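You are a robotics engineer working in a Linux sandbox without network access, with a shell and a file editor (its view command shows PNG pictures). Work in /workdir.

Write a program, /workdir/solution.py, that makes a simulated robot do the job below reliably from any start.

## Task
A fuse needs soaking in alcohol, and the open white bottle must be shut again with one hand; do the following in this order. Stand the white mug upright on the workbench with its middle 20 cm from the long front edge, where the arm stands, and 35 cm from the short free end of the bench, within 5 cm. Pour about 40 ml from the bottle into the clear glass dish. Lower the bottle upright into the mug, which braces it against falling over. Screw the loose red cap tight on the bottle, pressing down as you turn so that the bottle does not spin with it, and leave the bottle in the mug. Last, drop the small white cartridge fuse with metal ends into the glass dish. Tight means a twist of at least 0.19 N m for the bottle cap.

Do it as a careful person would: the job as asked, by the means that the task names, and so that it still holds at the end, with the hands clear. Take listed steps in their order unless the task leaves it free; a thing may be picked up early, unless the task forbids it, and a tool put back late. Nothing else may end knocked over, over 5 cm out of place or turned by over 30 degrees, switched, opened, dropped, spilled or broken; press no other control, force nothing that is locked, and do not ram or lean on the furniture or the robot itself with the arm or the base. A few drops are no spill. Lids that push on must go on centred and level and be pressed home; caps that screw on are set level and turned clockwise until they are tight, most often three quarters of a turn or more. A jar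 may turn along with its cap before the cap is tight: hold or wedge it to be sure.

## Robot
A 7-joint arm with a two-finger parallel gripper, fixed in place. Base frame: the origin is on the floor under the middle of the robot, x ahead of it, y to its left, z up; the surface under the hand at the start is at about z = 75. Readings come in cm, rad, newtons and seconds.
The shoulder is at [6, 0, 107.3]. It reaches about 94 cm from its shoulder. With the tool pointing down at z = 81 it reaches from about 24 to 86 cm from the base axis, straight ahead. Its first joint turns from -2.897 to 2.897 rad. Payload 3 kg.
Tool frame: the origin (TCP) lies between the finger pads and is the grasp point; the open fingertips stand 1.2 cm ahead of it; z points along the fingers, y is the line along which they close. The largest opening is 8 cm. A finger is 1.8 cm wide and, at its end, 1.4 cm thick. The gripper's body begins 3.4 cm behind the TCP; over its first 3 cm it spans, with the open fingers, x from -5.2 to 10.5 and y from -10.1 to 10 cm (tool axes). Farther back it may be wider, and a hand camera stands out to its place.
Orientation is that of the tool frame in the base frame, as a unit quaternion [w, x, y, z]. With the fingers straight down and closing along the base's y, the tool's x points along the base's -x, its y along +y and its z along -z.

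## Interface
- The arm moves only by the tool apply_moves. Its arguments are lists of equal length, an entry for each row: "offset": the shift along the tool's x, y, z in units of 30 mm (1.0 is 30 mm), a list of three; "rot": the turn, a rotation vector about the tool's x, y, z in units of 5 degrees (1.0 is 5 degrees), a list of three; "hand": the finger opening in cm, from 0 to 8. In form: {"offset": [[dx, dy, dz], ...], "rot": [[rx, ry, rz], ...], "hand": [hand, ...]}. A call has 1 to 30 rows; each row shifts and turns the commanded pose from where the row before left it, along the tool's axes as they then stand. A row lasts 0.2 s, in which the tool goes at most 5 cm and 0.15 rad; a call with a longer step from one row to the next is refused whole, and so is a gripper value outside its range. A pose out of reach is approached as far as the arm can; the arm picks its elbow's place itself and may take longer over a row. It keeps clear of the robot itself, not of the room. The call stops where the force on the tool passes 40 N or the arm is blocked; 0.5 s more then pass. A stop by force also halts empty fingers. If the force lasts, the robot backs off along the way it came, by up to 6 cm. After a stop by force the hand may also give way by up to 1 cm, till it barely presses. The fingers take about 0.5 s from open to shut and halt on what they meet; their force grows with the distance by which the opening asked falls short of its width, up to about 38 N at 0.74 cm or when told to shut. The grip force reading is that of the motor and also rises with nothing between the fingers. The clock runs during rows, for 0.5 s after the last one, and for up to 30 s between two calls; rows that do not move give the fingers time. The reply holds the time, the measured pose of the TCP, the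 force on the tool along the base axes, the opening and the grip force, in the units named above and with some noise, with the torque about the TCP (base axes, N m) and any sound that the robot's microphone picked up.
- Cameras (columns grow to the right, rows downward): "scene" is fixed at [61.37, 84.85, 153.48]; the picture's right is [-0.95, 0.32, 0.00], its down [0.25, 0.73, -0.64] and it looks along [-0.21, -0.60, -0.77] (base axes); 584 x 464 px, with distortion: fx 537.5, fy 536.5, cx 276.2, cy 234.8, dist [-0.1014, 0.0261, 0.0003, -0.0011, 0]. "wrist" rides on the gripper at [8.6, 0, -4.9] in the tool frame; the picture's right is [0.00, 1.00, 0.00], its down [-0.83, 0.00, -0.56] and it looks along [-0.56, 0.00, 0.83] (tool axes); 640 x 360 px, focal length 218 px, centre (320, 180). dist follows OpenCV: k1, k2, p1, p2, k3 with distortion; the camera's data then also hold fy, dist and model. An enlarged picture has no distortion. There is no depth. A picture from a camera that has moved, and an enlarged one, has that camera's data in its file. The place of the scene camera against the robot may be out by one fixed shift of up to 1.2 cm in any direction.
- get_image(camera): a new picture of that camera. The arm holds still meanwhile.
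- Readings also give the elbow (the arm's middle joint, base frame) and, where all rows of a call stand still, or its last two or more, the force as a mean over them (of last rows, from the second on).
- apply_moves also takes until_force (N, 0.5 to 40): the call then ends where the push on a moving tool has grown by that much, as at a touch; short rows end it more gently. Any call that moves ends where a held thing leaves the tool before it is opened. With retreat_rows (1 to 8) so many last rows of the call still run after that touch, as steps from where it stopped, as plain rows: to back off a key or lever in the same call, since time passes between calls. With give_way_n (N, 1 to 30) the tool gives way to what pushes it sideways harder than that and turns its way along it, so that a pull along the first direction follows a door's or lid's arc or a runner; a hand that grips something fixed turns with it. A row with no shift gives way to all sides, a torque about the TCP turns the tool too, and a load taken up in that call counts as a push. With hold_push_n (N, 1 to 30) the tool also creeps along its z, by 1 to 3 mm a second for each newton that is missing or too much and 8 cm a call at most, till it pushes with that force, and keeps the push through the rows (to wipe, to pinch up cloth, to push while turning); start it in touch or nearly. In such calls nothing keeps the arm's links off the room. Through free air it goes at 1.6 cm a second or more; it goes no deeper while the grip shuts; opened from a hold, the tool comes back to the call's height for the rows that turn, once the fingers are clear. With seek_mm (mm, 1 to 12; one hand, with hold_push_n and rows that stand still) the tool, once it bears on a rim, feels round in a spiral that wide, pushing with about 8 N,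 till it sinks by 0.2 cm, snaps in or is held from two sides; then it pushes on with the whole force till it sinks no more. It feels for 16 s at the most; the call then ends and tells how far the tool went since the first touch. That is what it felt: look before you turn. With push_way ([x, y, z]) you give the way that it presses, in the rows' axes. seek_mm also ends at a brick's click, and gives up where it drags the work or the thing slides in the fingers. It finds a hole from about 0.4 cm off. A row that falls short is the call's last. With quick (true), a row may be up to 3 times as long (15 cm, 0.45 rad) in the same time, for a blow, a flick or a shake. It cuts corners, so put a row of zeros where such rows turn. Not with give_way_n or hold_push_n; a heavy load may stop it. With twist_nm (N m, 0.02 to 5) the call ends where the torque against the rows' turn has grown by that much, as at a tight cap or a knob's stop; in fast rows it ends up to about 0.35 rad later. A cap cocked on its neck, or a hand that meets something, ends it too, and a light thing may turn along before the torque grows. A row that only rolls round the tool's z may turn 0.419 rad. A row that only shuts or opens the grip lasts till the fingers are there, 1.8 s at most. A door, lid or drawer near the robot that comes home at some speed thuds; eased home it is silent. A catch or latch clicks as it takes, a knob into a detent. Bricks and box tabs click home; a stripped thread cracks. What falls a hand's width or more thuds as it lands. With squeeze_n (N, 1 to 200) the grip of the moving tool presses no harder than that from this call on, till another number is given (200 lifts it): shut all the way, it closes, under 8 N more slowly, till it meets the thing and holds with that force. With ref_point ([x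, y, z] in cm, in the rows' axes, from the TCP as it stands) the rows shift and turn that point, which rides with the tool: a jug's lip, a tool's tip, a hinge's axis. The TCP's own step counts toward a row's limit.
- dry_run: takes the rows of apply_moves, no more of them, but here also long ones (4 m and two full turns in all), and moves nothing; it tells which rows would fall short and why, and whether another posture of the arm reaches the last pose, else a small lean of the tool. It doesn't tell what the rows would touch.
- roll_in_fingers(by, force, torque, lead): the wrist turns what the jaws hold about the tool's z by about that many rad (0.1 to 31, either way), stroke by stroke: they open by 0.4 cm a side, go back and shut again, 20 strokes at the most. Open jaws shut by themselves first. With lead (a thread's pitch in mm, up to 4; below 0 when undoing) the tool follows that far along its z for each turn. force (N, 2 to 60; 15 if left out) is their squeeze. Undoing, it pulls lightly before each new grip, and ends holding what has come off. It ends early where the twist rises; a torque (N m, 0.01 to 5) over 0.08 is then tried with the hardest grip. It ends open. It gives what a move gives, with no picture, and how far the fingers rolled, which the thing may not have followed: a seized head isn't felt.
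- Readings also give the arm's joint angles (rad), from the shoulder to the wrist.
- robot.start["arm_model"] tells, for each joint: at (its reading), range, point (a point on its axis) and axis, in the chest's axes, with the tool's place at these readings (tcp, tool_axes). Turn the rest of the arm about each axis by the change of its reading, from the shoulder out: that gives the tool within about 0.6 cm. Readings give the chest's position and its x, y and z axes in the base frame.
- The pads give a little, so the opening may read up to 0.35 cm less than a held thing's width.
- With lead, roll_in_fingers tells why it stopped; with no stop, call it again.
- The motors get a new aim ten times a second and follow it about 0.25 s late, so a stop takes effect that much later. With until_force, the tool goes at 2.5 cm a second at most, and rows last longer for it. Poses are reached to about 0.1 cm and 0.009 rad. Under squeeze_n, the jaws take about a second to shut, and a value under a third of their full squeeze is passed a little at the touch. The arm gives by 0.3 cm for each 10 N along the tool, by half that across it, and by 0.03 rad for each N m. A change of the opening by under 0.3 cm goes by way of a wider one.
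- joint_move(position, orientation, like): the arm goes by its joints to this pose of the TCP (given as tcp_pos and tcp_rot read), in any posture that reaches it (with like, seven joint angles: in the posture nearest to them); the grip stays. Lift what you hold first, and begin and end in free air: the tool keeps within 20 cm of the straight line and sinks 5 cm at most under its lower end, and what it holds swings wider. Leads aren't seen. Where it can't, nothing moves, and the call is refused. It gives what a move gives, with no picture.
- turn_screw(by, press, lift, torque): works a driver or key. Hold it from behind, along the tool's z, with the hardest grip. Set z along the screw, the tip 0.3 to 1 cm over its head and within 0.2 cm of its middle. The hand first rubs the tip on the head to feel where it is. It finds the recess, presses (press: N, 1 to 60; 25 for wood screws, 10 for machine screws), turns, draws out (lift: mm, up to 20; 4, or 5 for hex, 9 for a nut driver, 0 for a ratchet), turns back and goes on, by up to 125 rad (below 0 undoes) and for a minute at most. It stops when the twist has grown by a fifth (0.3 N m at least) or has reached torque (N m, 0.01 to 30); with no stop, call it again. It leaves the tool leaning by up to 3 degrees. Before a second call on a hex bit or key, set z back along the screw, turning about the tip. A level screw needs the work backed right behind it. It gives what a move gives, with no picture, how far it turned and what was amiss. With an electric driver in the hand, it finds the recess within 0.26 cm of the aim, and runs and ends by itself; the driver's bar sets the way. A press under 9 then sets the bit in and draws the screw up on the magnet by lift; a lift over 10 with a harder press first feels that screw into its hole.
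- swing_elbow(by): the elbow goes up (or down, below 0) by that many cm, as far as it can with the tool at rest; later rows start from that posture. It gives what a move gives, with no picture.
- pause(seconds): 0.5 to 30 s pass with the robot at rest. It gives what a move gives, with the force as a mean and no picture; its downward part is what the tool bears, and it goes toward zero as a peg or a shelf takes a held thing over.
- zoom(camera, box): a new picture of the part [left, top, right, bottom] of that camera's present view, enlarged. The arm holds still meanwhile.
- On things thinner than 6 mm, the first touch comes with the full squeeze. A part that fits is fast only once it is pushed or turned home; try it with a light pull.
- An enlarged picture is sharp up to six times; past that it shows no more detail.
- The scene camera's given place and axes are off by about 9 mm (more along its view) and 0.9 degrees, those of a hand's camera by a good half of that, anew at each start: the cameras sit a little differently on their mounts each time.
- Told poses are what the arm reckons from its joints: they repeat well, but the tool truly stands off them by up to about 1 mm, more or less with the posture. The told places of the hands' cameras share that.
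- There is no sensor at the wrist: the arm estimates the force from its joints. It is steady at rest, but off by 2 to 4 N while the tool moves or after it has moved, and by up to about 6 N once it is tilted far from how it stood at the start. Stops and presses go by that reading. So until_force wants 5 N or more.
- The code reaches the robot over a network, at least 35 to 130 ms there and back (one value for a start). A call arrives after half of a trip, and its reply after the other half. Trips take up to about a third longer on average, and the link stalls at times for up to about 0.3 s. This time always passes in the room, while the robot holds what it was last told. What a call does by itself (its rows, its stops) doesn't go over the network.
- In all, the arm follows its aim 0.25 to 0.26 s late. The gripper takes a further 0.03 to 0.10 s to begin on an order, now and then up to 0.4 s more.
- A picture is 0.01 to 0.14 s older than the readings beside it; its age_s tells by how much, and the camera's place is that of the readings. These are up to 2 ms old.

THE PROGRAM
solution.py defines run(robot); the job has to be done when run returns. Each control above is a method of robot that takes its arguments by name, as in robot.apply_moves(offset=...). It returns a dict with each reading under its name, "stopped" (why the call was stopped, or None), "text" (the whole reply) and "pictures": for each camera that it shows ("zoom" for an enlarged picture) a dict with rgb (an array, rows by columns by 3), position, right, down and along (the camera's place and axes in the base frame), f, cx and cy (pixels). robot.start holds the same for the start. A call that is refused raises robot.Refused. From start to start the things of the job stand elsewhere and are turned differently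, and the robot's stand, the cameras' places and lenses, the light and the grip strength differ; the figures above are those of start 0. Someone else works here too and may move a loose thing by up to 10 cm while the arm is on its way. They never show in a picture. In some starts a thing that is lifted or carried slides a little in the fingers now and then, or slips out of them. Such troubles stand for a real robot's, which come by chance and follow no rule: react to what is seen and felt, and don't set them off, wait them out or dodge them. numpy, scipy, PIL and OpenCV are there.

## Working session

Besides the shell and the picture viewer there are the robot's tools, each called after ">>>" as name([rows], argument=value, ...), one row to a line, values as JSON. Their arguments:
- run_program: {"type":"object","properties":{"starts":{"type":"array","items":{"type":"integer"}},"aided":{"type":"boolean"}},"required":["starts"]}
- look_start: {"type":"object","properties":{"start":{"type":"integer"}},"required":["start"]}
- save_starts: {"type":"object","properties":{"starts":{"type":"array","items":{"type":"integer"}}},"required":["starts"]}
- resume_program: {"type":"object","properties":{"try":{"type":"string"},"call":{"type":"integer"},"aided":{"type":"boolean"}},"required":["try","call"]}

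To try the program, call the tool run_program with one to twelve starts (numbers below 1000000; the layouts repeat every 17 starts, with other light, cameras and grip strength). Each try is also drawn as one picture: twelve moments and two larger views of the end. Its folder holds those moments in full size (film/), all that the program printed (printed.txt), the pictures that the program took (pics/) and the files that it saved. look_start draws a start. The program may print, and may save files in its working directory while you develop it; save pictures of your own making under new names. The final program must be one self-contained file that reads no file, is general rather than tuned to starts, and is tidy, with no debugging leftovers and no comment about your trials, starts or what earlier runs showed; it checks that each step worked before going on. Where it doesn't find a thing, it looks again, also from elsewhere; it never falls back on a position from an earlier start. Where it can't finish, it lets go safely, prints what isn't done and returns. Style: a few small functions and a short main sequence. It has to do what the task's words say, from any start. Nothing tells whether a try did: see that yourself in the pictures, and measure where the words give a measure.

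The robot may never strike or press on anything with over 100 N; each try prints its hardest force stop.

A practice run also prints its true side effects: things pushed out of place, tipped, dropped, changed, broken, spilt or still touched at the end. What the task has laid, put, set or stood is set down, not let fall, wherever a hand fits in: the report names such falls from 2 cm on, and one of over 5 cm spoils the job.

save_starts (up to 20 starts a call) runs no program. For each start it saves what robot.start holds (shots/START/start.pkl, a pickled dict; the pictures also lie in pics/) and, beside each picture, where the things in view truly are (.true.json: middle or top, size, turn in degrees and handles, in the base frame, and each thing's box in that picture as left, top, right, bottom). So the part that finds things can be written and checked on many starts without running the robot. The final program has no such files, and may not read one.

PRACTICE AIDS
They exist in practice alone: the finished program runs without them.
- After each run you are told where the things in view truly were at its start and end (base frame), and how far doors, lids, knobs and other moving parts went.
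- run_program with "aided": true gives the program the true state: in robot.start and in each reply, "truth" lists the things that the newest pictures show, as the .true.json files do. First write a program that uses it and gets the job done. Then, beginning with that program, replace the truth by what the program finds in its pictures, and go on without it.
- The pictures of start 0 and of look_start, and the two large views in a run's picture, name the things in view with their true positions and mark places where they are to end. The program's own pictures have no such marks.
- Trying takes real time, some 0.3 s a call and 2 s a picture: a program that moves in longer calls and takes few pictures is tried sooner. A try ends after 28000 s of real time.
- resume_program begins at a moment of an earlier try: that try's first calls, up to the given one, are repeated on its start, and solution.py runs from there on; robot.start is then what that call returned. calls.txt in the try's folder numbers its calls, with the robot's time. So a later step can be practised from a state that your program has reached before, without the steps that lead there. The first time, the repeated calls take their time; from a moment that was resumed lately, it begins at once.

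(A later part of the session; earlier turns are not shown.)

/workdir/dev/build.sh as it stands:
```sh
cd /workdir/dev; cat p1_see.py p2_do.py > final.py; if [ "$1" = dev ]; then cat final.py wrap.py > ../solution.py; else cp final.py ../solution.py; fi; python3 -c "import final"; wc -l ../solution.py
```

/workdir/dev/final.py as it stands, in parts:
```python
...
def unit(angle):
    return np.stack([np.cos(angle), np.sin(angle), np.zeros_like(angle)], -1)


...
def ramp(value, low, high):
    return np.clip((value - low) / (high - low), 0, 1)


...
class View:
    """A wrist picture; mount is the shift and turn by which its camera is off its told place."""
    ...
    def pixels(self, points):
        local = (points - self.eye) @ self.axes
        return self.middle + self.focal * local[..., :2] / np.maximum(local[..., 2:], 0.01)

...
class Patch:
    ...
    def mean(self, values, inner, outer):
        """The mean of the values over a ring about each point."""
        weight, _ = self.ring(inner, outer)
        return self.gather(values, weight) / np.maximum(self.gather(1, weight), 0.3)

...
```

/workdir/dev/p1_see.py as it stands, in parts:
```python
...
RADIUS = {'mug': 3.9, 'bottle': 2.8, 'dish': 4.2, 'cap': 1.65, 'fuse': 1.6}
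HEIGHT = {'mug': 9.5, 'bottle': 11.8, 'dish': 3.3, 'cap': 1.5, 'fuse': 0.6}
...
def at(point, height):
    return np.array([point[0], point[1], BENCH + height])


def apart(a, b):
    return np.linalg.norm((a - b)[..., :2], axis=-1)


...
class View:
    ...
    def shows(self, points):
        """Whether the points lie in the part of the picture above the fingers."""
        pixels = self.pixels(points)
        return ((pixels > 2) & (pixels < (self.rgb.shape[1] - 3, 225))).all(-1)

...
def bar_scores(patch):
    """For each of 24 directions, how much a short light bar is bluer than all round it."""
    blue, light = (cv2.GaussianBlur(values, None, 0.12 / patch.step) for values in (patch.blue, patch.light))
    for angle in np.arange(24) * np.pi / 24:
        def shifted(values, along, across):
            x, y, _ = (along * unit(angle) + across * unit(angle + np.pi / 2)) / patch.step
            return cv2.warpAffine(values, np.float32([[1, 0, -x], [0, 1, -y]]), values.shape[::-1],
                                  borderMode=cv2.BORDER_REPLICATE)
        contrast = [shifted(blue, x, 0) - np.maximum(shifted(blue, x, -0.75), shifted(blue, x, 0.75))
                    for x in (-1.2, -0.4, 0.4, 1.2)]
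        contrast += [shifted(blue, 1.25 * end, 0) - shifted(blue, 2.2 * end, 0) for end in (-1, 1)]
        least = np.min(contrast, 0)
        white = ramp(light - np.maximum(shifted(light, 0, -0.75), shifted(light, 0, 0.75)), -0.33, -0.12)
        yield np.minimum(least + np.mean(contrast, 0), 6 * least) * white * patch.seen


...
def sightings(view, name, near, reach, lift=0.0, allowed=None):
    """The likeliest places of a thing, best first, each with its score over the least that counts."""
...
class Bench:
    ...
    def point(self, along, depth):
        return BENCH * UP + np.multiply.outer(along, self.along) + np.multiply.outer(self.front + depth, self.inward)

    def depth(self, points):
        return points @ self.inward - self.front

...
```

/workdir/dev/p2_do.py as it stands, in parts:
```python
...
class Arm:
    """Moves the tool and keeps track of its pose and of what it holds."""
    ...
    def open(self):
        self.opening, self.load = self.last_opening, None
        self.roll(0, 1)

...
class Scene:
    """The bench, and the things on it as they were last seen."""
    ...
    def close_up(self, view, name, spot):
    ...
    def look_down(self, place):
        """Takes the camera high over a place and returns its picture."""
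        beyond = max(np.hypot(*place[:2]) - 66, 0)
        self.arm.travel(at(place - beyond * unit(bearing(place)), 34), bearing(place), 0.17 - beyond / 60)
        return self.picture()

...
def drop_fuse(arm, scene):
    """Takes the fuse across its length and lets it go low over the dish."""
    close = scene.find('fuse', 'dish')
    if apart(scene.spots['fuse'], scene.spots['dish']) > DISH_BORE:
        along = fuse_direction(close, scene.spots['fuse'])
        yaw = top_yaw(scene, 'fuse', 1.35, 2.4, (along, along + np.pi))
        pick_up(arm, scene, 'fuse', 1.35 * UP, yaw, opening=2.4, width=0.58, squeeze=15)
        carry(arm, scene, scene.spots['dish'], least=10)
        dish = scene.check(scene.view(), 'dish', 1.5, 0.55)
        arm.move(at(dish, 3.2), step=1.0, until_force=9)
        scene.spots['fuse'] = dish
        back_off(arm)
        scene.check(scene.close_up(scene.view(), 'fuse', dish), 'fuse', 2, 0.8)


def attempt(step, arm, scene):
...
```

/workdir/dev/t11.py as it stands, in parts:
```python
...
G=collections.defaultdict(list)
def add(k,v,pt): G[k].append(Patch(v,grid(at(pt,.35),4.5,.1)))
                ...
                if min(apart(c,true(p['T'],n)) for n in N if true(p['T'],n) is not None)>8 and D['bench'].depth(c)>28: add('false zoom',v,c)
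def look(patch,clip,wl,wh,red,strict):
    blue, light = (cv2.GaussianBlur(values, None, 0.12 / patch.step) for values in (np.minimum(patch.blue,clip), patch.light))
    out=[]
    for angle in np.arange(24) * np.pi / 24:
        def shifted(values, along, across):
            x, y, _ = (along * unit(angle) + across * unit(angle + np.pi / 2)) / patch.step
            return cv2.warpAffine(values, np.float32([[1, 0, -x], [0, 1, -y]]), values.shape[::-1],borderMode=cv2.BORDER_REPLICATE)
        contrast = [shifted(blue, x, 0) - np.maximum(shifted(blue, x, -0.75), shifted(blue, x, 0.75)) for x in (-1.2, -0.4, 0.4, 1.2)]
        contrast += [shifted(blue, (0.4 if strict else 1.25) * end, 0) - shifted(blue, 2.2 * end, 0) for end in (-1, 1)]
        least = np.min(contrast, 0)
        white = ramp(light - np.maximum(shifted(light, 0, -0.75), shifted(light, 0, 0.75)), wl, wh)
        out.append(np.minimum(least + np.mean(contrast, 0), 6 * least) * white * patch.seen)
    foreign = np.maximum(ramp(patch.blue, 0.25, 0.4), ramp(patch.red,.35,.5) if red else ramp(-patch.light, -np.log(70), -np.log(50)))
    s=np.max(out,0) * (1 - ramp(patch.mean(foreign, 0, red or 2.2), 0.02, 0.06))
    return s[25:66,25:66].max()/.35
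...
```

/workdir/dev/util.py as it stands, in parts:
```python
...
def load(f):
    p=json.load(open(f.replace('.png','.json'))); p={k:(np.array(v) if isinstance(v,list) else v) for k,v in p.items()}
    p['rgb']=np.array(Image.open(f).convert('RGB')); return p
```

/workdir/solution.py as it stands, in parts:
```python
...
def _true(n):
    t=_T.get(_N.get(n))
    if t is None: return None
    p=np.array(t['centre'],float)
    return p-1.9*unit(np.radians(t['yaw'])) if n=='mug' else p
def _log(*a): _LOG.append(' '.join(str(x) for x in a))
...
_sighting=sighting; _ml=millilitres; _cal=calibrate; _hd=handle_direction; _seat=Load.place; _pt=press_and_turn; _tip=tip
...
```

```bash
cd /workdir; python3 - <<'E'
s=open('dev/t11.py').read()
a=s.index('def look(')
s=s[:a]+'''
D=pickle.load(open('runs/023_start41/data.pkl','rb'))
for p in D['pics']:
    if (p['tag'].startswith('drop_fuse') and p['n']<340) or p.get('n')==17:
        v=View(p['pic'],D['mount']); w=np.array([57.95,46.05,75])
        if 'pick_out' in p['tag'] and np.linalg.norm(v.pixels(w)-[320,180])>60: continue
        add('wire '+('wide' if 'look_down' in p['tag'] else 'zoom' if 'close_up' in p['tag'] else 'near'),v,w)
for k in ('true wide','false wide'): G[k]=G[k][::2]
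def look(patch,w,sig):
    blue, light = (cv2.GaussianBlur(values, None, sig / patch.step) for values in (patch.blue, patch.light))
    out=[]
    for angle in np.arange(24) * np.pi / 24:
        def shifted(values, along, across):
            x, y, _ = (along * unit(angle) + across * unit(angle + np.pi / 2)) / patch.step
            return cv2.warpAffine(values, np.float32([[1, 0, -x], [0, 1, -y]]), values.shape[::-1],borderMode=cv2.BORDER_REPLICATE)
        contrast = [np.minimum(shifted(blue, x, -w),shifted(blue, x, w)) - np.maximum(shifted(blue, x, -0.75), shifted(blue, x, 0.75)) for x in (-1.2, -0.4, 0.4, 1.2)]
        contrast += [shifted(blue, 1.25 * end, 0) - shifted(blue, 2.2 * end, 0) for end in (-1, 1)]
        least = np.min(contrast, 0)
        white = ramp(light - np.maximum(shifted(light, 0, -0.75), shifted(light, 0, 0.75)), -.33, -.12)
        out.append(np.minimum(least + np.mean(contrast, 0), 6 * least) * white * patch.seen)
    foreign = np.maximum(ramp(patch.blue, 0.25, 0.4), ramp(patch.red,.35,.5))
    s=np.max(out,0) * (1 - ramp(patch.mean(foreign, 0, 2.6), 0.03, 0.08))
    return s[25:66,25:66].max()/.35
print({k:len(v) for k,v in G.items()})
def job(a): return str(a)+''.join('\\n   %-11s %s'%(k,np.percentile([look(p,*a) for p in P],[0,5,50,95,100])) for k,P in sorted(G.items()))
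for x in Pool(2).map(job,[(0,.12),(.2,.12),(.2,.08),(.25,.08)]): print(x)
'''
open('dev/t14.py','w').write(s)
E
export OMP_NUM_THREADS=1 OPENBLAS_NUM_THREADS=1; time python3 dev/t14.py
```

```text
{'true wide': 47, 'false wide': 39, 'true zoom': 35, 'near': 68, 'in dish': 17, 'false zoom': 29, 'wire zoom': 6, 'wire wide': 3, 'wire near': 6}
(0, 0.12)
   false wide  [0.31 0.35 0.68 1.16 1.33]
   false zoom  [0.   0.   0.   0.15 0.27]
   in dish     [1.18 1.19 1.29 1.44 1.49]
   near        [1.49 1.6  1.87 2.19 2.24]
   true wide   [0.52 0.62 1.3  1.61 1.64]
   true zoom   [1.62 1.69 1.8  2.03 2.04]
   wire near   [0.94 0.94 1.02 1.4  1.52]
   wire wide   [0.68 0.69 0.77 0.85 0.86]
   wire zoom   [1.13 1.14 1.39 1.47 1.48]
(0.2, 0.12)
   false wide  [0.18 0.19 0.52 0.95 0.99]
   false zoom  [0.   0.   0.   0.08 0.21]
   in dish     [0.85 0.87 1.02 1.17 1.18]
   near        [1.04 1.14 1.41 1.66 1.69]
   true wide   [0.4  0.52 1.05 1.27 1.36]
   true zoom   [1.31 1.32 1.41 1.64 1.64]
   wire near   [0.47 0.49 0.58 0.81 0.89]
   wire wide   [0.48 0.5  0.66 0.69 0.69]
   wire zoom   [0.54 0.54 0.62 0.81 0.83]
(0.2, 0.08)
   false wide  [0.19 0.21 0.55 1.   1.04]
   false zoom  [0.   0.   0.   0.04 0.22]
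   in dish     [0.89 0.91 1.06 1.26 1.27]
   near        [1.14 1.21 1.5  1.78 1.84]
   true wide   [0.45 0.54 1.09 1.34 1.44]
   true zoom   [1.4  1.43 1.54 1.77 1.81]
   wire near   [0.49 0.5  0.6  0.79 0.86]
   wire wide   [0.53 0.55 0.7  0.73 0.74]
   wire zoom   [0.41 0.44 0.61 0.69 0.71]
(0.25, 0.08)
   false wide  [0.15 0.17 0.49 0.91 0.98]
   false zoom  [0.   0.   0.   0.03 0.2 ]
   in dish     [0.73 0.75 0.93 1.12 1.14]
   near        [0.94 1.02 1.29 1.53 1.59]
   true wide   [0.37 0.47 0.96 1.2  1.31]
   true zoom   [1.16 1.18 1.27 1.51 1.55]
   wire near   [0.35 0.37 0.47 0.63 0.65]
   wire wide   [0.41 0.43 0.62 0.66 0.66]
   wire zoom   [0.18 0.19 0.27 0.52 0.52]
real	0m26.212s
user	0m48.663s
sys	0m0.531s
```

```bash
cd /workdir; python3 - <<'E'
s=open('dev/p1_see.py').read()
def rep(a,b,n=1):
    global s
    assert s.count(a)==n,(a,s.count(a)); s=s.replace(a,b)
rep("0.12 / patch.step","0.08 / patch.step")
rep("""        contrast = [shifted(blue, x, 0) - np.maximum(shifted(blue, x, -0.75), shifted(blue, x, 0.75))
                    for x in (-1.2, -0.4, 0.4, 1.2)]
""","""        across = (np.minimum(shifted(blue, 0, -0.2), shifted(blue, 0, 0.2))
                  - np.maximum(shifted(blue, 0, -0.75), shifted(blue, 0, 0.75)))
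        contrast = [shifted(across, along, 0) for along in (-1.2, -0.4, 0.4, 1.2)]
""")
rep("""        def shifted(values, along, across):
            x, y, _ = (along * unit(angle) + across * unit(angle + np.pi / 2)) / patch.step
""","""        def shifted(values, along, aside):
            x, y, _ = (along * unit(angle) + aside * unit(angle + np.pi / 2)) / patch.step
""")
rep("how much a short light bar is bluer","how much a light bar of the fuse's size is bluer")
open('dev/p1_see.py','w').write(s)
s=open('dev/p2_do.py').read()
rep("'fuse', 2, 0.8)","'fuse', 2, 0.55)")
open('dev/p2_do.py','w').write(s)
E
cd dev; sh build.sh dev; cat > probe.py <<'E'

def _run(robot):
    arm=Arm(robot); scene=Scene(arm); attempt(survey,arm,scene)
    for along in (0,30,-25):
        view=View(scene.look_down(scene.bench.point(along,16)),scene.mount)
        for name in RADIUS:
            for spot,score in itertools.islice(sightings(view,name,at(arm.pos,0),35,0,lambda p: abs(scene.bench.depth(p)-20)<21),5 if name=='fuse' else 3):
                if score>0.45 and view.shows(at(spot,HEIGHT[name])):
                    s2,z=_sighting(scene.close_up(view,name,spot),name,spot,1.5)
                    t=_true(name)
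                    _log('PROBE',name,'true' if t is not None and apart(t,s2)<1.5 else 'false','%.2f %.2f'%(score,z),'%.0f %.0f'%(s2@scene.bench.along-scene.goal@scene.bench.along,scene.bench.depth(s2)),robot.n)
E
cat probe.py >> ../solution.py
```

```text
912 ../solution.py
```

>>> run_program(starts=[41,53,55,57,60,64], aided=true)

```text
start 41: the program ran to its end; ended at 48 s after 43 calls; force stops 0; side effects: none; picture: runs/024_start41/film.png
truly, at the start (base frame, cm): mug middle [58.9, 19.9, 79.7], turned -79.0 degrees; workbench top top [77.1, 41.7, 75.0], turned -135.0 degrees; alcohol bottle middle [38.4, 49.6, 80.9], turned 175.0 degrees; glass dish middle [49.0, 39.5, 76.6], turned -14.0 degrees; cartridge fuse middle [28.3, 45.3, 75.3], turned -135.0 degrees
truly, at the end (base frame, cm): mug middle [58.9, 19.9, 79.7], turned -79.0 degrees; workbench top top [77.1, 41.7, 75.0], turned -135.0 degrees; alcohol bottle middle [38.4, 49.6, 80.9], turned 175.0 degrees; glass dish middle [49.0, 39.5, 76.6], turned -14.0 degrees; cartridge fuse middle [28.3, 45.3, 75.3], turned -135.0 degrees; solder wire dispenser middle [61.0, 43.0, 75.8], turned 47.0 degrees; bottle cap middle [40.3, 33.2, 75.7], turned -135.0 degrees; soldering iron cord middle [82.0, 34.2, 75.7]; sensor board middle [67.2, 48.8, 75.6], turned -51.0 degrees; soldering iron middle [82.5, 48.7, 79.4], turned -45.0 degrees
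truly, parts that move: fume extractor switch turns from -12 (shut) to 12 (open) degrees: -12 at the start, -12 to -12 on the way, -12 at the end

start 53: the program ran to its end; ended at 49 s after 41 calls; force stops 0; side effects: none; picture: runs/024_start53/film.png
truly, at the start (base frame, cm): mug middle [53.7, -25.8, 79.7], turned -73.0 degrees; workbench top top [89.0, -25.0, 75.0], turned -180.0 degrees; alcohol bottle middle [74.2, 3.3, 80.9], turned 56.0 degrees; glass dish middle [69.3, -12.2, 76.6], turned -145.0 degrees; cartridge fuse middle [57.0, 12.0, 75.3], turned 180.0 degrees
truly, at the end (base frame, cm): mug middle [53.7, -25.8, 79.7], turned -73.0 degrees; workbench top top [89.0, -25.0, 75.0], turned -180.0 degrees; alcohol bottle middle [74.2, 3.3, 80.9], turned 56.0 degrees; glass dish middle [69.3, -12.2, 76.6], turned -145.0 degrees; cartridge fuse middle [57.0, 12.0, 75.3], turned 180.0 degrees; bottle cap middle [57.0, -5.0, 75.7], turned -180.0 degrees; solder wire dispenser middle [78.6, -12.7, 75.8], turned 2.0 degrees; soldering iron cord middle [87.1, -33.8, 75.7]; sensor board middle [87.0, -13.0, 75.6], turned -96.0 degrees; fume extractor switch middle [100.3, -16.3, 88.3], turned to -12.0 degrees (shut -12.0, open 12.0)
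truly, parts that move: fume extractor switch turns from -12 (shut) to 12 (open) degrees: -12 at the start, -12 to -12 on the way, -12 at the end

start 55: the program ran to its end; ended at 46 s after 43 calls; force stops 0; side effects: none; picture: runs/024_start55/film.png
truly, at the start (base frame, cm): mug middle [58.4, 12.1, 79.7], turned -37.0 degrees; workbench top top [80.6, 38.2, 75.0], turned -135.0 degrees; alcohol bottle middle [43.3, 50.6, 80.9], turned -84.0 degrees; glass dish middle [47.7, 19.8, 76.6], turned 63.0 degrees; cartridge fuse middle [31.8, 41.7, 75.3], turned -135.0 degrees; bottle cap middle [43.8, 29.7, 75.7], turned -135.0 degrees; solder wire dispenser middle [64.6, 39.5, 75.8], turned 47.0 degrees; sensor board middle [70.7, 45.3, 75.6], turned -51.0 degrees
truly, at the end (base frame, cm): mug middle [58.4, 12.1, 79.7], turned -37.0 degrees; workbench top top [80.6, 38.2, 75.0], turned -135.0 degrees; alcohol bottle middle [43.3, 50.6, 80.9], turned -84.0 degrees; glass dish middle [47.7, 19.8, 76.6], turned 63.0 degrees; cartridge fuse middle [31.8, 41.7, 75.3], turned -135.0 degrees; solder wire dispenser middle [64.6, 39.5, 75.8], turned 47.0 degrees; bottle cap middle [43.8, 29.7, 75.7], turned -135.0 degrees; sensor board middle [70.7, 45.3, 75.6], turned -51.0 degrees; fume extractor switch middle [82.5, 52.3, 88.3], turned to -12.0 degrees (shut -12.0, open 12.0); soldering iron cord middle [85.5, 30.6, 75.7]; soldering iron middle [86.0, 45.1, 79.4], turned -45.0 degrees
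truly, parts that move: fume extractor switch turns from -12 (shut) to 12 (open) degrees: -12 at the start, -12 to -12 on the way, -12 at the end

start 57: the program ran to its end; ended at 45 s after 41 calls; force stops 0; side effects: none; picture: runs/024_start57/film.png
truly, at the start (base frame, cm): mug middle [54.6, -19.4, 79.7], turned 93.0 degrees; workbench top top [89.0, -25.0, 75.0], turned -180.0 degrees; alcohol bottle middle [64.8, 15.2, 80.9], turned 27.0 degrees; glass dish middle [70.3, -7.8, 76.6], turned -7.0 degrees; cartridge fuse middle [57.0, 12.0, 75.3], turned 180.0 degrees
truly, at the end (base frame, cm): mug middle [54.6, -19.4, 79.7], turned 93.0 degrees; workbench top top [89.0, -25.0, 75.0], turned -180.0 degrees; alcohol bottle middle [64.8, 15.2, 80.9], turned 27.0 degrees; glass dish middle [70.3, -7.8, 76.6], turned -7.0 degrees; cartridge fuse middle [57.0, 12.0, 75.3], turned 180.0 degrees; bottle cap middle [57.0, -5.0, 75.7], turned -180.0 degrees; solder wire dispenser middle [78.6, -12.7, 75.8], turned 2.0 degrees; soldering iron cord middle [87.1, -33.8, 75.7]; sensor board middle [87.0, -13.0, 75.6], turned -96.0 degrees; fume extractor switch middle [100.3, -16.3, 88.3], turned to -12.0 degrees (shut -12.0, open 12.0)
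truly, parts that move: fume extractor switch turns from -12 (shut) to 12 (open) degrees: -12 at the start, -12 to -12 on the way, -12 at the end

start 60: the program ran to its end; ended at 60 s after 50 calls; force stops 0; side effects: none; picture: runs/024_start60/film.png
truly, at the start (base frame, cm): mug middle [72.7, 22.2, 79.7], turned 131.0 degrees; workbench top top [87.7, 38.2, 75.0], turned -135.0 degrees; alcohol bottle middle [58.5, 48.6, 80.9], turned 81.0 degrees; glass dish middle [46.7, 37.9, 76.6], turned 124.0 degrees; cartridge fuse middle [38.9, 41.7, 75.3], turned -135.0 degrees
truly, at the end (base frame, cm): mug middle [72.7, 22.2, 79.7], turned 131.0 degrees; workbench top top [87.7, 38.2, 75.0], turned -135.0 degrees; alcohol bottle middle [58.5, 48.6, 80.9], turned 81.0 degrees; glass dish middle [46.7, 37.9, 76.6], turned 124.0 degrees; cartridge fuse middle [38.9, 41.7, 75.3], turned -135.0 degrees; bottle cap middle [50.9, 29.7, 75.7], turned -135.0 degrees; solder wire dispenser middle [71.6, 39.5, 75.8], turned 47.0 degrees; sensor board middle [77.8, 45.3, 75.6], turned -51.0 degrees; fume extractor switch middle [89.5, 52.3, 88.3], turned to -12.0 degrees (shut -12.0, open 12.0); controller board middle [68.6, 54.4, 75.8], turned -38.0 degrees
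truly, parts that move: fume extractor switch turns from -12 (shut) to 12 (open) degrees: -12 at the start, -12 to -12 on the way, -12 at the end

start 64: the program ran to its end; ended at 49 s after 43 calls; force stops 0; side effects: none; picture: runs/024_start64/film.png
truly, at the start (base frame, cm): mug middle [63.8, 27.6, 79.7], turned 106.0 degrees; workbench top top [84.1, 48.8, 75.0], turned -135.0 degrees; alcohol bottle middle [50.4, 50.4, 80.9], turned -26.0 degrees; glass dish middle [58.0, 43.8, 76.6], turned -135.0 degrees; cartridge fuse middle [35.4, 52.3, 75.3], turned -135.0 degrees; bottle cap middle [47.4, 40.3, 75.7], turned -135.0 degrees
truly, at the end (base frame, cm): mug middle [63.8, 27.6, 79.7], turned 106.0 degrees; workbench top top [84.1, 48.8, 75.0], turned -135.0 degrees; alcohol bottle middle [50.4, 50.4, 80.9], turned -26.0 degrees; glass dish middle [58.0, 43.8, 76.6], turned -135.0 degrees; cartridge fuse middle [35.4, 52.3, 75.3], turned -135.0 degrees; bottle cap middle [47.4, 40.3, 75.7], turned -135.0 degrees; solder wire dispenser middle [68.1, 50.1, 75.8], turned 47.0 degrees
```

```bash
cd /workdir; (cd dev; sh build.sh dev); python3 - <<'E'
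import glob,collections,numpy as np
G=collections.defaultdict(list)
for f in glob.glob('runs/024_*/log.txt'):
    for l in open(f):
        if l.startswith('PROBE'):
            _,n,t,w,z,a,d,k=l.split(); G[n,t].append((float(z),float(w),a,d,f[10:17],k))
for k,v in sorted(G.items()):
    v.sort(reverse=k[1]=='false'); print(k,len(v),v[:5])
E
```

```text
912 ../solution.py
('bottle', 'false') 18 [(0.5, 0.51, '-47', '17', 'tart60/', '46'), (0.49, 0.54, '-44', '6', 'tart57/', '22'), (0.45, 0.53, '-35', '32', 'tart57/', '39'), (0.42, 0.59, '-34', '30', 'tart64/', '39'), (0.41, 0.61, '-34', '32', 'tart53/', '38')]
('bottle', 'true') 16 [(1.28, 1.29, '-19', '19', 'tart41/', '39'), (1.29, 1.24, '-17', '24', 'tart55/', '22'), (1.29, 1.25, '-24', '29', 'tart60/', '30'), (1.29, 1.26, '-19', '19', 'tart41/', '22'), (1.29, 1.26, '-24', '27', 'tart53/', '28')]
('cap', 'true') 13 [(1.47, 1.46, '-32', '9', 'tart41/', '25'), (1.48, 1.44, '-32', '10', 'tart53/', '23'), (1.49, 1.38, '-32', '10', 'tart57/', '24'), (1.5, 1.46, '-32', '10', 'tart64/', '24'), (1.5, 1.47, '-32', '10', 'tart60/', '48')]
('dish', 'false') 2 [(0.45, 0.89, '21', '34', 'tart60/', '38'), (0.41, 0.46, '-53', '34', 'tart41/', '42')]
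('dish', 'true') 13 [(1.2, 0.98, '-23', '13', 'tart60/', '37'), (1.52, 1.42, '-42', '5', 'tart55/', '40'), (1.54, 1.19, '-37', '20', 'tart64/', '41'), (1.57, 1.45, '-33', '20', 'tart41/', '24'), (1.57, 1.45, '-33', '20', 'tart41/', '41')]
('fuse', 'false') 10 [(0.71, 0.67, '-35', '31', 'tart60/', '50'), (0.6, 0.59, '-35', '31', 'tart55/', '42'), (0.35, 0.71, '-35', '31', 'tart41/', '27'), (0.35, 0.5, '-44', '6', 'tart55/', '43'), (0.3, 0.92, '-35', '31', 'tart57/', '25')]
('fuse', 'true') 13 [(1.35, 0.76, '-15', '9', 'tart55/', '25'), (1.4, 0.76, '-15', '9', 'tart41/', '26'), (1.44, 1.19, '-15', '9', 'tart41/', '33'), (1.45, 0.75, '-15', '10', 'tart53/', '24'), (1.47, 0.6, '-15', '10', 'tart64/', '25')]
('mug', 'false') 15 [(0.78, 0.86, '-21', '32', 'tart53/', '27'), (0.68, 0.8, '-22', '30', 'tart64/', '28'), (0.67, 0.83, '-29', '32', 'tart60/', '43'), (0.67, 0.8, '-21', '32', 'tart57/', '28'), (0.64, 0.75, '-21', '32', 'tart41/', '31')]
('mug', 'true') 12 [(0.66, 0.46, '-52', '7', 'tart55/', '21'), (1.58, 1.57, '-51', '6', 'tart53/', '20'), (1.58, 1.57, '-53', '14', 'tart41/', '20'), (1.59, 1.59, '-53', '7', 'tart55/', '20'), (1.61, 1.57, '-48', '7', 'tart57/', '20')]
```

>>> run_program(starts=[41,47,51,53,54,55,57,60,61,63], aided=true)

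```text
start 41: the program ran to its end; ended at 450 s after 324 calls; force stops 0; side effects: none; picture: runs/025_start41/film.png
truly, at the start (base frame, cm): mug middle [58.9, 19.9, 79.7], turned -79.0 degrees; workbench top top [77.1, 41.7, 75.0], turned -135.0 degrees; alcohol bottle middle [38.4, 49.6, 80.9], turned 175.0 degrees; glass dish middle [49.0, 39.5, 76.6], turned -14.0 degrees; cartridge fuse middle [28.3, 45.3, 75.3], turned -135.0 degrees
truly, at the end (base frame, cm): mug middle [25.4, 62.8, 79.7], turned -80.0 degrees; alcohol bottle middle [25.1, 64.2, 81.6], turned 50.0 degrees; glass dish middle [49.0, 39.5, 76.6], turned -14.0 degrees; solder wire dispenser middle [61.0, 43.0, 75.8], turned 47.0 degrees; controller board middle [58.0, 58.0, 75.8], turned -38.0 degrees; sensor board middle [67.2, 48.8, 75.6], turned -51.0 degrees; bottle cap middle [25.1, 64.2, 87.1], turned -30.0 degrees; extractor rotor middle [77.6, 60.7, 81.5], turned to 0.0 degrees (shut 0.0, open 360.0); fume extractor middle [78.1, 61.2, 82.4], turned -45.0 degrees; cross screwdriver middle [46.3, 72.5, 76.5], turned -130.0 degrees; antistatic brush middle [57.4, 73.0, 75.6], turned -127.0 degrees
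truly, parts that move: fume extractor switch turns from -12 (shut) to 12 (open) degrees: -12 at the start, -12 to -12 on the way, -12 at the end; extractor rotor turns from 0 (shut) to 360 (open) degrees: 0 at the start, 0 to 0 on the way, 0 at the end; temperature knob turns from 0 (shut) to 240 (open) degrees: 0 at the start, 0 to 0 on the way, 0 at the end
pour: the bottle slipped out of the fingers
The dish holds about 40 ml.
lower_bottle: the bottle slipped out of the fingers
lower_bottle: the bottle slipped out of the fingers
All done.

start 47: the program ran to its end; ended at 352 s after 234 calls; force stops 0; side effects: none; picture: runs/025_start47/film.png
truly, at the start (base frame, cm): mug middle [63.8, 27.6, 79.7], turned 106.0 degrees; workbench top top [84.1, 48.8, 75.0], turned -135.0 degrees; alcohol bottle middle [50.4, 50.4, 80.9], turned -26.0 degrees; glass dish middle [58.0, 43.8, 76.6], turned -135.0 degrees; cartridge fuse middle [35.4, 52.3, 75.3], turned -135.0 degrees
truly, at the end (base frame, cm): mug middle [32.5, 70.8, 79.7], turned 102.0 degrees; alcohol bottle middle [32.7, 69.0, 81.6], turned -126.0 degrees; glass dish middle [58.0, 43.8, 76.6], turned -135.0 degrees; solder wire dispenser middle [68.1, 50.1, 75.8], turned 47.0 degrees; sensor board middle [74.2, 55.9, 75.6], turned -51.0 degrees; controller board middle [65.1, 65.1, 75.8], turned -38.0 degrees; bottle cap middle [32.7, 69.0, 87.1], turned -35.0 degrees; soldering iron cord middle [89.0, 41.2, 75.7]; extractor rotor middle [84.7, 67.7, 81.5], turned to 0.0 degrees (shut 0.0, open 360.0); fume extractor middle [85.2, 68.2, 82.4], turned -45.0 degrees; antistatic brush middle [64.5, 80.1, 75.6], turned -127.0 degrees; soldering iron stand middle [91.6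, 57.6, 77.9], turned -135.0 degrees; cross screwdriver middle [53.4, 79.5, 76.5], turned -130.0 degrees
truly, parts that move: extractor rotor turns from 0 (shut) to 360 (open) degrees: 0 at the start, 0 to 0 on the way, 0 at the end; fume extractor switch turns from -12 (shut) to 12 (open) degrees: -12 at the start, -12 to -12 on the way, -12 at the end
The dish holds about 39 ml.
All done.

start 51: the program ran to its end; ended at 359 s after 235 calls; force stops 0; side effects: none; picture: runs/025_start51/film.png
truly, at the start (base frame, cm): mug middle [68.0, 27.9, 79.7], turned -56.0 degrees; workbench top top [80.6, 45.3, 75.0], turned -135.0 degrees; alcohol bottle middle [49.3, 50.4, 80.9], turned -127.0 degrees; glass dish middle [52.3, 31.5, 76.6], turned -153.0 degrees; cartridge fuse middle [31.8, 48.8, 75.3], turned -135.0 degrees
truly, at the end (base frame, cm): mug middle [28.9, 66.0, 79.7], turned -57.0 degrees; workbench top top [80.6, 45.3, 75.0], turned -135.0 degrees; alcohol bottle middle [27.8, 67.6, 81.6], turned 141.0 degrees; glass dish middle [52.3, 31.5, 76.6], turned -153.0 degrees; solder wire dispenser middle [64.5, 46.6, 75.8], turned 47.0 degrees; sensor board middle [70.7, 52.3, 75.6], turned -51.0 degrees; controller board middle [61.5, 61.5, 75.8], turned -38.0 degrees; soldering iron cord middle [85.5, 37.7, 75.7]; fume extractor switch middle [82.4, 59.4, 88.3], turned to -12.0 degrees (shut -12.0, open 12.0); soldering iron middle [86.0, 52.2, 79.4], turned -45.0 degrees
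truly, parts that move: fume extractor switch turns from -12 (shut) to 12 (open) degrees: -12 at the start, -12 to -12 on the way, -12 at the end; extractor rotor turns from 0 (shut) to 360 (open) degrees: 0 at the start, 0 to 0 on the way, 0 at the end
The dish holds about 42 ml.
All done.

start 53: the program ran to its end; ended at 513 s after 336 calls; force stops 0; side effects: none; picture: runs/025_start53/film.png
truly, at the start (base frame, cm): mug middle [53.7, -25.8, 79.7], turned -73.0 degrees; workbench top top [89.0, -25.0, 75.0], turned -180.0 degrees; alcohol bottle middle [74.2, 3.3, 80.9], turned 56.0 degrees; glass dish middle [69.3, -12.2, 76.6], turned -145.0 degrees; cartridge fuse middle [57.0, 12.0, 75.3], turned 180.0 degrees
truly, at the end (base frame, cm): mug middle [67.3, 26.4, 79.7], turned -68.0 degrees; workbench top top [89.0, -25.0, 75.0], turned -180.0 degrees; alcohol bottle middle [66.5, 28.3, 81.6], turned -43.0 degrees; glass dish middle [69.3, -12.2, 76.6], turned -145.0 degrees; solder wire dispenser middle [78.6, -12.7, 75.8], turned 2.0 degrees; sensor board middle [87.0, -13.0, 75.6], turned -96.0 degrees; controller board middle [87.0, 0.0, 75.8], turned -83.0 degrees; fume extractor switch middle [100.3, -16.3, 88.3], turned to -12.0 degrees (shut -12.0, open 12.0); soldering iron middle [97.8, -23.9, 79.4], turned -90.0 degrees; soldering iron cord middle [87.1, -33.8, 75.7]; extractor rotor middle [102.8, -12.0, 81.5], turned to 0.0 degrees (shut 0.0, open 360.0); fume extractor middle [103.5, -12.0, 82.4], turned -90.0 degrees; soldering iron stand middle [100.5, -24.0, 77.9], turned 180.0 degrees; bottle cap middle [66.5, 28.3, 87.1], turned -84.0 degrees; antistatic brush middle [97.2, 11.0, 75.6], turned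 -172.0 degrees; cross screwdriver middle [89.0, 18.5, 76.5], turned -175.0 degrees
truly, parts that move: fume extractor switch turns from -12 (shut) to 12 (open) degrees: -12 at the start, -12 to -12 on the way, -12 at the end; extractor rotor turns from 0 (shut) to 360 (open) degrees: 0 at the start, 0 to 0 on the way, 0 at the end
pour: the bottle slid in the fingers
pour: the bottle slid in the fingers
pour: the bottle slid in the fingers
The dish holds about 40 ml.
All done.

start 54: the program ran to its end; ended at 384 s after 242 calls; force stops 0; side effects: none; picture: runs/025_start54/film.png
truly, at the start (base frame, cm): mug middle [54.7, 16.7, 79.7], turned -44.0 degrees; workbench top top [80.6, 38.2, 75.0], turned -135.0 degrees; alcohol bottle middle [50.3, 45.9, 80.9], turned -27.0 degrees; glass dish middle [54.0, 34.9, 76.6], turned 160.0 degrees; cartridge fuse middle [31.8, 41.7, 75.3], turned -135.0 degrees; bottle cap middle [43.8, 29.7, 75.7], turned -135.0 degrees; solder wire dispenser middle [64.6, 39.5, 75.8], turned 47.0 degrees
truly, at the end (base frame, cm): mug middle [29.0, 59.3, 79.7], turned -44.0 degrees; workbench top top [80.6, 38.2, 75.0], turned -135.0 degrees; alcohol bottle middle [27.7, 60.6, 81.6], turned -131.0 degrees; glass dish middle [54.0, 34.9, 76.6], turned 160.0 degrees; solder wire dispenser middle [64.6, 39.5, 75.8], turned 47.0 degrees; sensor board middle [70.7, 45.3, 75.6], turned -51.0 degrees; controller board middle [61.5, 54.5, 75.8], turned -38.0 degrees; soldering iron middle [86.0, 45.1, 79.4], turned -45.0 degrees; bottle cap middle [27.7, 60.6, 87.1], turned 2.0 degrees; extractor rotor middle [81.2, 57.2, 81.5], turned to 0.0 degrees (shut 0.0, open 360.0); fume extractor middle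 [81.7, 57.6, 82.4], turned -45.0 degrees; soldering iron cord middle [85.5, 30.7, 75.7]; antistatic brush middle [60.9, 69.5, 75.6], turned -127.0 degrees; cross screwdriver middle [49.8, 69.0, 76.5], turned -130.0 degrees; soldering iron stand middle [88.0, 47.0, 77.9], turned -135.0 degrees
truly, parts that move: extractor rotor turns from 0 (shut) to 360 (open) degrees: 0 at the start, 0 to 0 on the way, 0 at the end; fume extractor switch turns from -12 (shut) to 12 (open) degrees: -12 at the start, -12 to -12 on the way, -12 at the end
The dish holds about 39 ml.
All done.

start 55: the program ran to its end; ended at 369 s after 256 calls; force stops 0; side effects: none; picture: runs/025_start55/film.png
truly, at the start (base frame, cm): mug middle [58.4, 12.1, 79.7], turned -37.0 degrees; workbench top top [80.6, 38.2, 75.0], turned -135.0 degrees; alcohol bottle middle [43.3, 50.6, 80.9], turned -84.0 degrees; glass dish middle [47.7, 19.8, 76.6], turned 63.0 degrees; cartridge fuse middle [31.8, 41.7, 75.3], turned -135.0 degrees; bottle cap middle [43.8, 29.7, 75.7], turned -135.0 degrees; solder wire dispenser middle [64.6, 39.5, 75.8], turned 47.0 degrees; sensor board middle [70.7, 45.3, 75.6], turned -51.0 degrees
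truly, at the end (base frame, cm): mug middle [29.3, 59.2, 79.7], turned -39.0 degrees; workbench top top [80.6, 38.2, 75.0], turned -135.0 degrees; alcohol bottle middle [28.0, 60.2, 81.6], turned 174.0 degrees; glass dish middle [47.7, 19.8, 76.6], turned 63.0 degrees; solder wire dispenser middle [64.6, 39.5, 75.8], turned 47.0 degrees; sensor board middle [70.7, 45.3, 75.6], turned -51.0 degrees
truly, parts that move: fume extractor switch turns from -12 (shut) to 12 (open) degrees: -12 at the start, -12 to -12 on the way, -12 at the end; extractor rotor turns from 0 (shut) to 360 (open) degrees: 0 at the start, 0 to 0 on the way, 0 at the end
The dish holds about 45 ml.
All done.

start 57: the program ran to its end; ended at 412 s after 275 calls; force stops 0; side effects: none; picture: runs/025_start57/film.png
truly, at the start (base frame, cm): mug middle [54.6, -19.4, 79.7], turned 93.0 degrees; workbench top top [89.0, -25.0, 75.0], turned -180.0 degrees; alcohol bottle middle [64.8, 15.2, 80.9], turned 27.0 degrees; glass dish middle [70.3, -7.8, 76.6], turned -7.0 degrees; cartridge fuse middle [57.0, 12.0, 75.3], turned 180.0 degrees
truly, at the end (base frame, cm): mug middle [67.3, 27.7, 79.7], turned 89.0 degrees; workbench top top [89.0, -25.0, 75.0], turned -180.0 degrees; alcohol bottle middle [67.1, 25.8, 81.6], turned 65.0 degrees; glass dish middle [70.3, -7.8, 76.6], turned -7.0 degrees; solder wire dispenser middle [78.6, -12.7, 75.8], turned 2.0 degrees; sensor board middle [87.0, -13.0, 75.6], turned -96.0 degrees; controller board middle [87.0, 0.0, 75.8], turned -83.0 degrees; fume extractor switch middle [100.3, -16.3, 88.3], turned to -12.0 degrees (shut -12.0, open 12.0); bottle cap middle [67.1, 25.8, 87.1], turned -64.0 degrees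; soldering iron middle [97.8, -23.9, 79.4], turned -90.0 degrees; extractor rotor middle [102.8, -12.0, 81.5], turned to 0.0 degrees (shut 0.0, open 360.0); fume extractor middle [103.5, -12.0, 82.4], turned -90.0 degrees; soldering iron cord middle [87.1, -33.8, 75.7]; antistatic brush middle [97.2, 11.0, 75.6], turned -172.0 degrees; cross screwdriver middle [89.0, 18.5, 76.5], turned -175.0 degrees; soldering iron stand middle [100.5, -24.0, 77.9], turned 180.0 degrees
truly, parts that move: fume extractor switch turns from -12 (shut) to 12 (open) degrees: -12 at the start, -12 to -12 on the way, -12 at the end; extractor rotor turns from 0 (shut) to 360 (open) degrees: 0 at the start, 0 to 0 on the way, 0 at the end
place_mug: the mug has been moved
The dish holds about 39 ml.
All done.

start 60: the program ran to its end; ended at 520 s after 334 calls; force stops 0; side effects: none; picture: runs/025_start60/film.png
truly, at the start (base frame, cm): mug middle [72.7, 22.2, 79.7], turned 131.0 degrees; workbench top top [87.7, 38.2, 75.0], turned -135.0 degrees; alcohol bottle middle [58.5, 48.6, 80.9], turned 81.0 degrees; glass dish middle [46.7, 37.9, 76.6], turned 124.0 degrees; cartridge fuse middle [38.9, 41.7, 75.3], turned -135.0 degrees
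truly, at the end (base frame, cm): mug middle [35.1, 60.4, 79.7], turned 125.0 degrees; workbench top top [87.7, 38.2, 75.0], turned -135.0 degrees; alcohol bottle middle [35.9, 58.8, 81.6], turned -17.0 degrees; glass dish middle [46.7, 37.9, 76.6], turned 124.0 degrees; bottle cap middle [35.9, 58.8, 87.1], turned -64.0 degrees; solder wire dispenser middle [71.6, 39.5, 75.8], turned 47.0 degrees; controller board middle [68.6, 54.4, 75.8], turned -38.0 degrees; sensor board middle [77.8, 45.3, 75.6], turned -51.0 degrees; cross screwdriver middle [56.9, 68.9, 76.5], turned -130.0 degrees; antistatic brush middle [68.0, 69.5, 75.6], turned -127.0 degrees
truly, parts that move: fume extractor switch turns from -12 (shut) to 12 (open) degrees: -12 at the start, -12 to -12 on the way, -12 at the end; extractor rotor turns from 0 (shut) to 360 (open) degrees: 0 at the start, 0 to 0 on the way, 0 at the end; temperature knob turns from 0 (shut) to 240 (open) degrees: 0 at the start, 0 to 0 on the way, 0 at the end; soldering station switch turns from -12 (shut) to 12 (open) degrees: -12 at the start, -12 to -12 on the way, -12 at the end
pour: the bottle slid in the fingers
pour: the bottle slipped out of the fingers
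The dish holds about 44 ml.
All done.

start 61: the program ran to its end; ended at 387 s after 257 calls; force stops 0; side effects: none; picture: runs/025_start61/film.png
truly, at the start (base frame, cm): mug middle [65.2, 23.9, 79.7], turned 20.0 degrees; workbench top top [87.7, 45.3, 75.0], turned -135.0 degrees; alcohol bottle middle [55.9, 59.0, 80.9], turned -20.0 degrees; glass dish middle [60.2, 46.5, 76.6], turned -116.0 degrees; cartridge fuse middle [38.9, 48.8, 75.3], turned -135.0 degrees; bottle cap middle [50.9, 36.8, 75.7], turned -135.0 degrees
truly, at the end (base frame, cm): mug middle [36.2, 67.1, 79.7], turned 19.0 degrees; workbench top top [87.7, 45.3, 75.0], turned -135.0 degrees; alcohol bottle middle [34.5, 66.3, 81.6], turned -116.0 degrees; glass dish middle [60.2, 46.5, 76.6], turned -116.0 degrees; solder wire dispenser middle [71.6, 46.5, 75.8], turned 47.0 degrees; controller board middle [68.6, 61.5, 75.8], turned -38.0 degrees; sensor board middle [77.8, 52.3, 75.6], turned -51.0 degrees; fume extractor switch middle [89.5, 59.4, 88.3], turned to -12.0 degrees (shut -12.0, open 12.0); bottle cap middle [34.5, 66.3, 87.1], turned -32.0 degrees; extractor rotor middle [88.2, 64.2, 81.5], turned to 0.0 degrees (shut 0.0, open 360.0); soldering iron middle [93.1, 52.2, 79.4], turned -45.0 degrees; fume extractor middle [88.7, 64.7, 82.4], turned -45.0 degrees; cross screwdriver middle [56.9, 76.0, 76.5], turned -130.0 degrees; antistatic brush middle [68.0, 76.5, 75.6], turned -127.0 degrees; soldering iron cord middle [92.6, 37.7, 75.7]; soldering iron stand middle [95.1, 54.1, 77.9], turned -135.0 degrees
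truly, parts that move: fume extractor switch turns from -12 (shut) to 12 (open) degrees: -12 at the start, -12 to -12 on the way, -12 at the end; extractor rotor turns from 0 (shut) to 360 (open) degrees: 0 at the start, 0 to 0 on the way, 0 at the end
The dish holds about 42 ml.
All done.

start 63: the program ran to its end; ended at 421 s after 276 calls; force stops 0; side effects: none; picture: runs/025_start63/film.png
truly, at the start (base frame, cm): mug middle [70.3, 25.6, 79.7], turned -47.0 degrees; workbench top top [87.7, 45.3, 75.0], turned -135.0 degrees; alcohol bottle middle [44.7, 60.2, 80.9], turned 174.0 degrees; glass dish middle [63.7, 41.1, 76.6], turned -102.0 degrees; cartridge fuse middle [38.9, 48.8, 75.3], turned -135.0 degrees; bottle cap middle [50.9, 36.8, 75.7], turned -135.0 degrees
truly, at the end (base frame, cm): mug middle [36.3, 66.7, 79.7], turned -44.0 degrees; workbench top top [87.7, 45.3, 75.0], turned -135.0 degrees; alcohol bottle middle [35.3, 67.9, 81.6], turned -142.0 degrees; glass dish middle [63.7, 41.1, 76.6], turned -102.0 degrees; solder wire dispenser middle [71.6, 46.5, 75.8], turned 47.0 degrees; sensor board middle [77.8, 52.3, 75.6], turned -51.0 degrees; controller board middle [68.6, 61.5, 75.8], turned -38.0 degrees; fume extractor switch middle [89.5, 59.4, 88.3], turned to -12.0 degrees (shut -12.0, open 12.0); soldering iron middle [93.1, 52.2, 79.4], turned -45.0 degrees; soldering iron cord middle [92.6, 37.7, 75.7]; extractor rotor middle [88.2, 64.2, 81.5], turned to 0.0 degrees (shut 0.0, open 360.0); fume extractor middle [88.7, 64.7, 82.4], turned -45.0 degrees; bottle cap middle [35.3, 67.9, 87.1], turned -31.0 degrees; soldering iron stand middle [95.1, 54.1, 77.9], turned -135.0 degrees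; antistatic brush middle [68.0, 76.5, 75.6], turned -127.0 degrees; cross screwdriver middle [56.9, 76.0, 76.5], turned -130.0 degrees
truly, parts that move: fume extractor switch turns from -12 (shut) to 12 (open) degrees: -12 at the start, -12 to -12 on the way, -12 at the end; extractor rotor turns from 0 (shut) to 360 (open) degrees: 0 at the start, 0 to 0 on the way, 0 at the end
pour: the bottle slipped out of the fingers
The dish holds about 42 ml.
All done.
```

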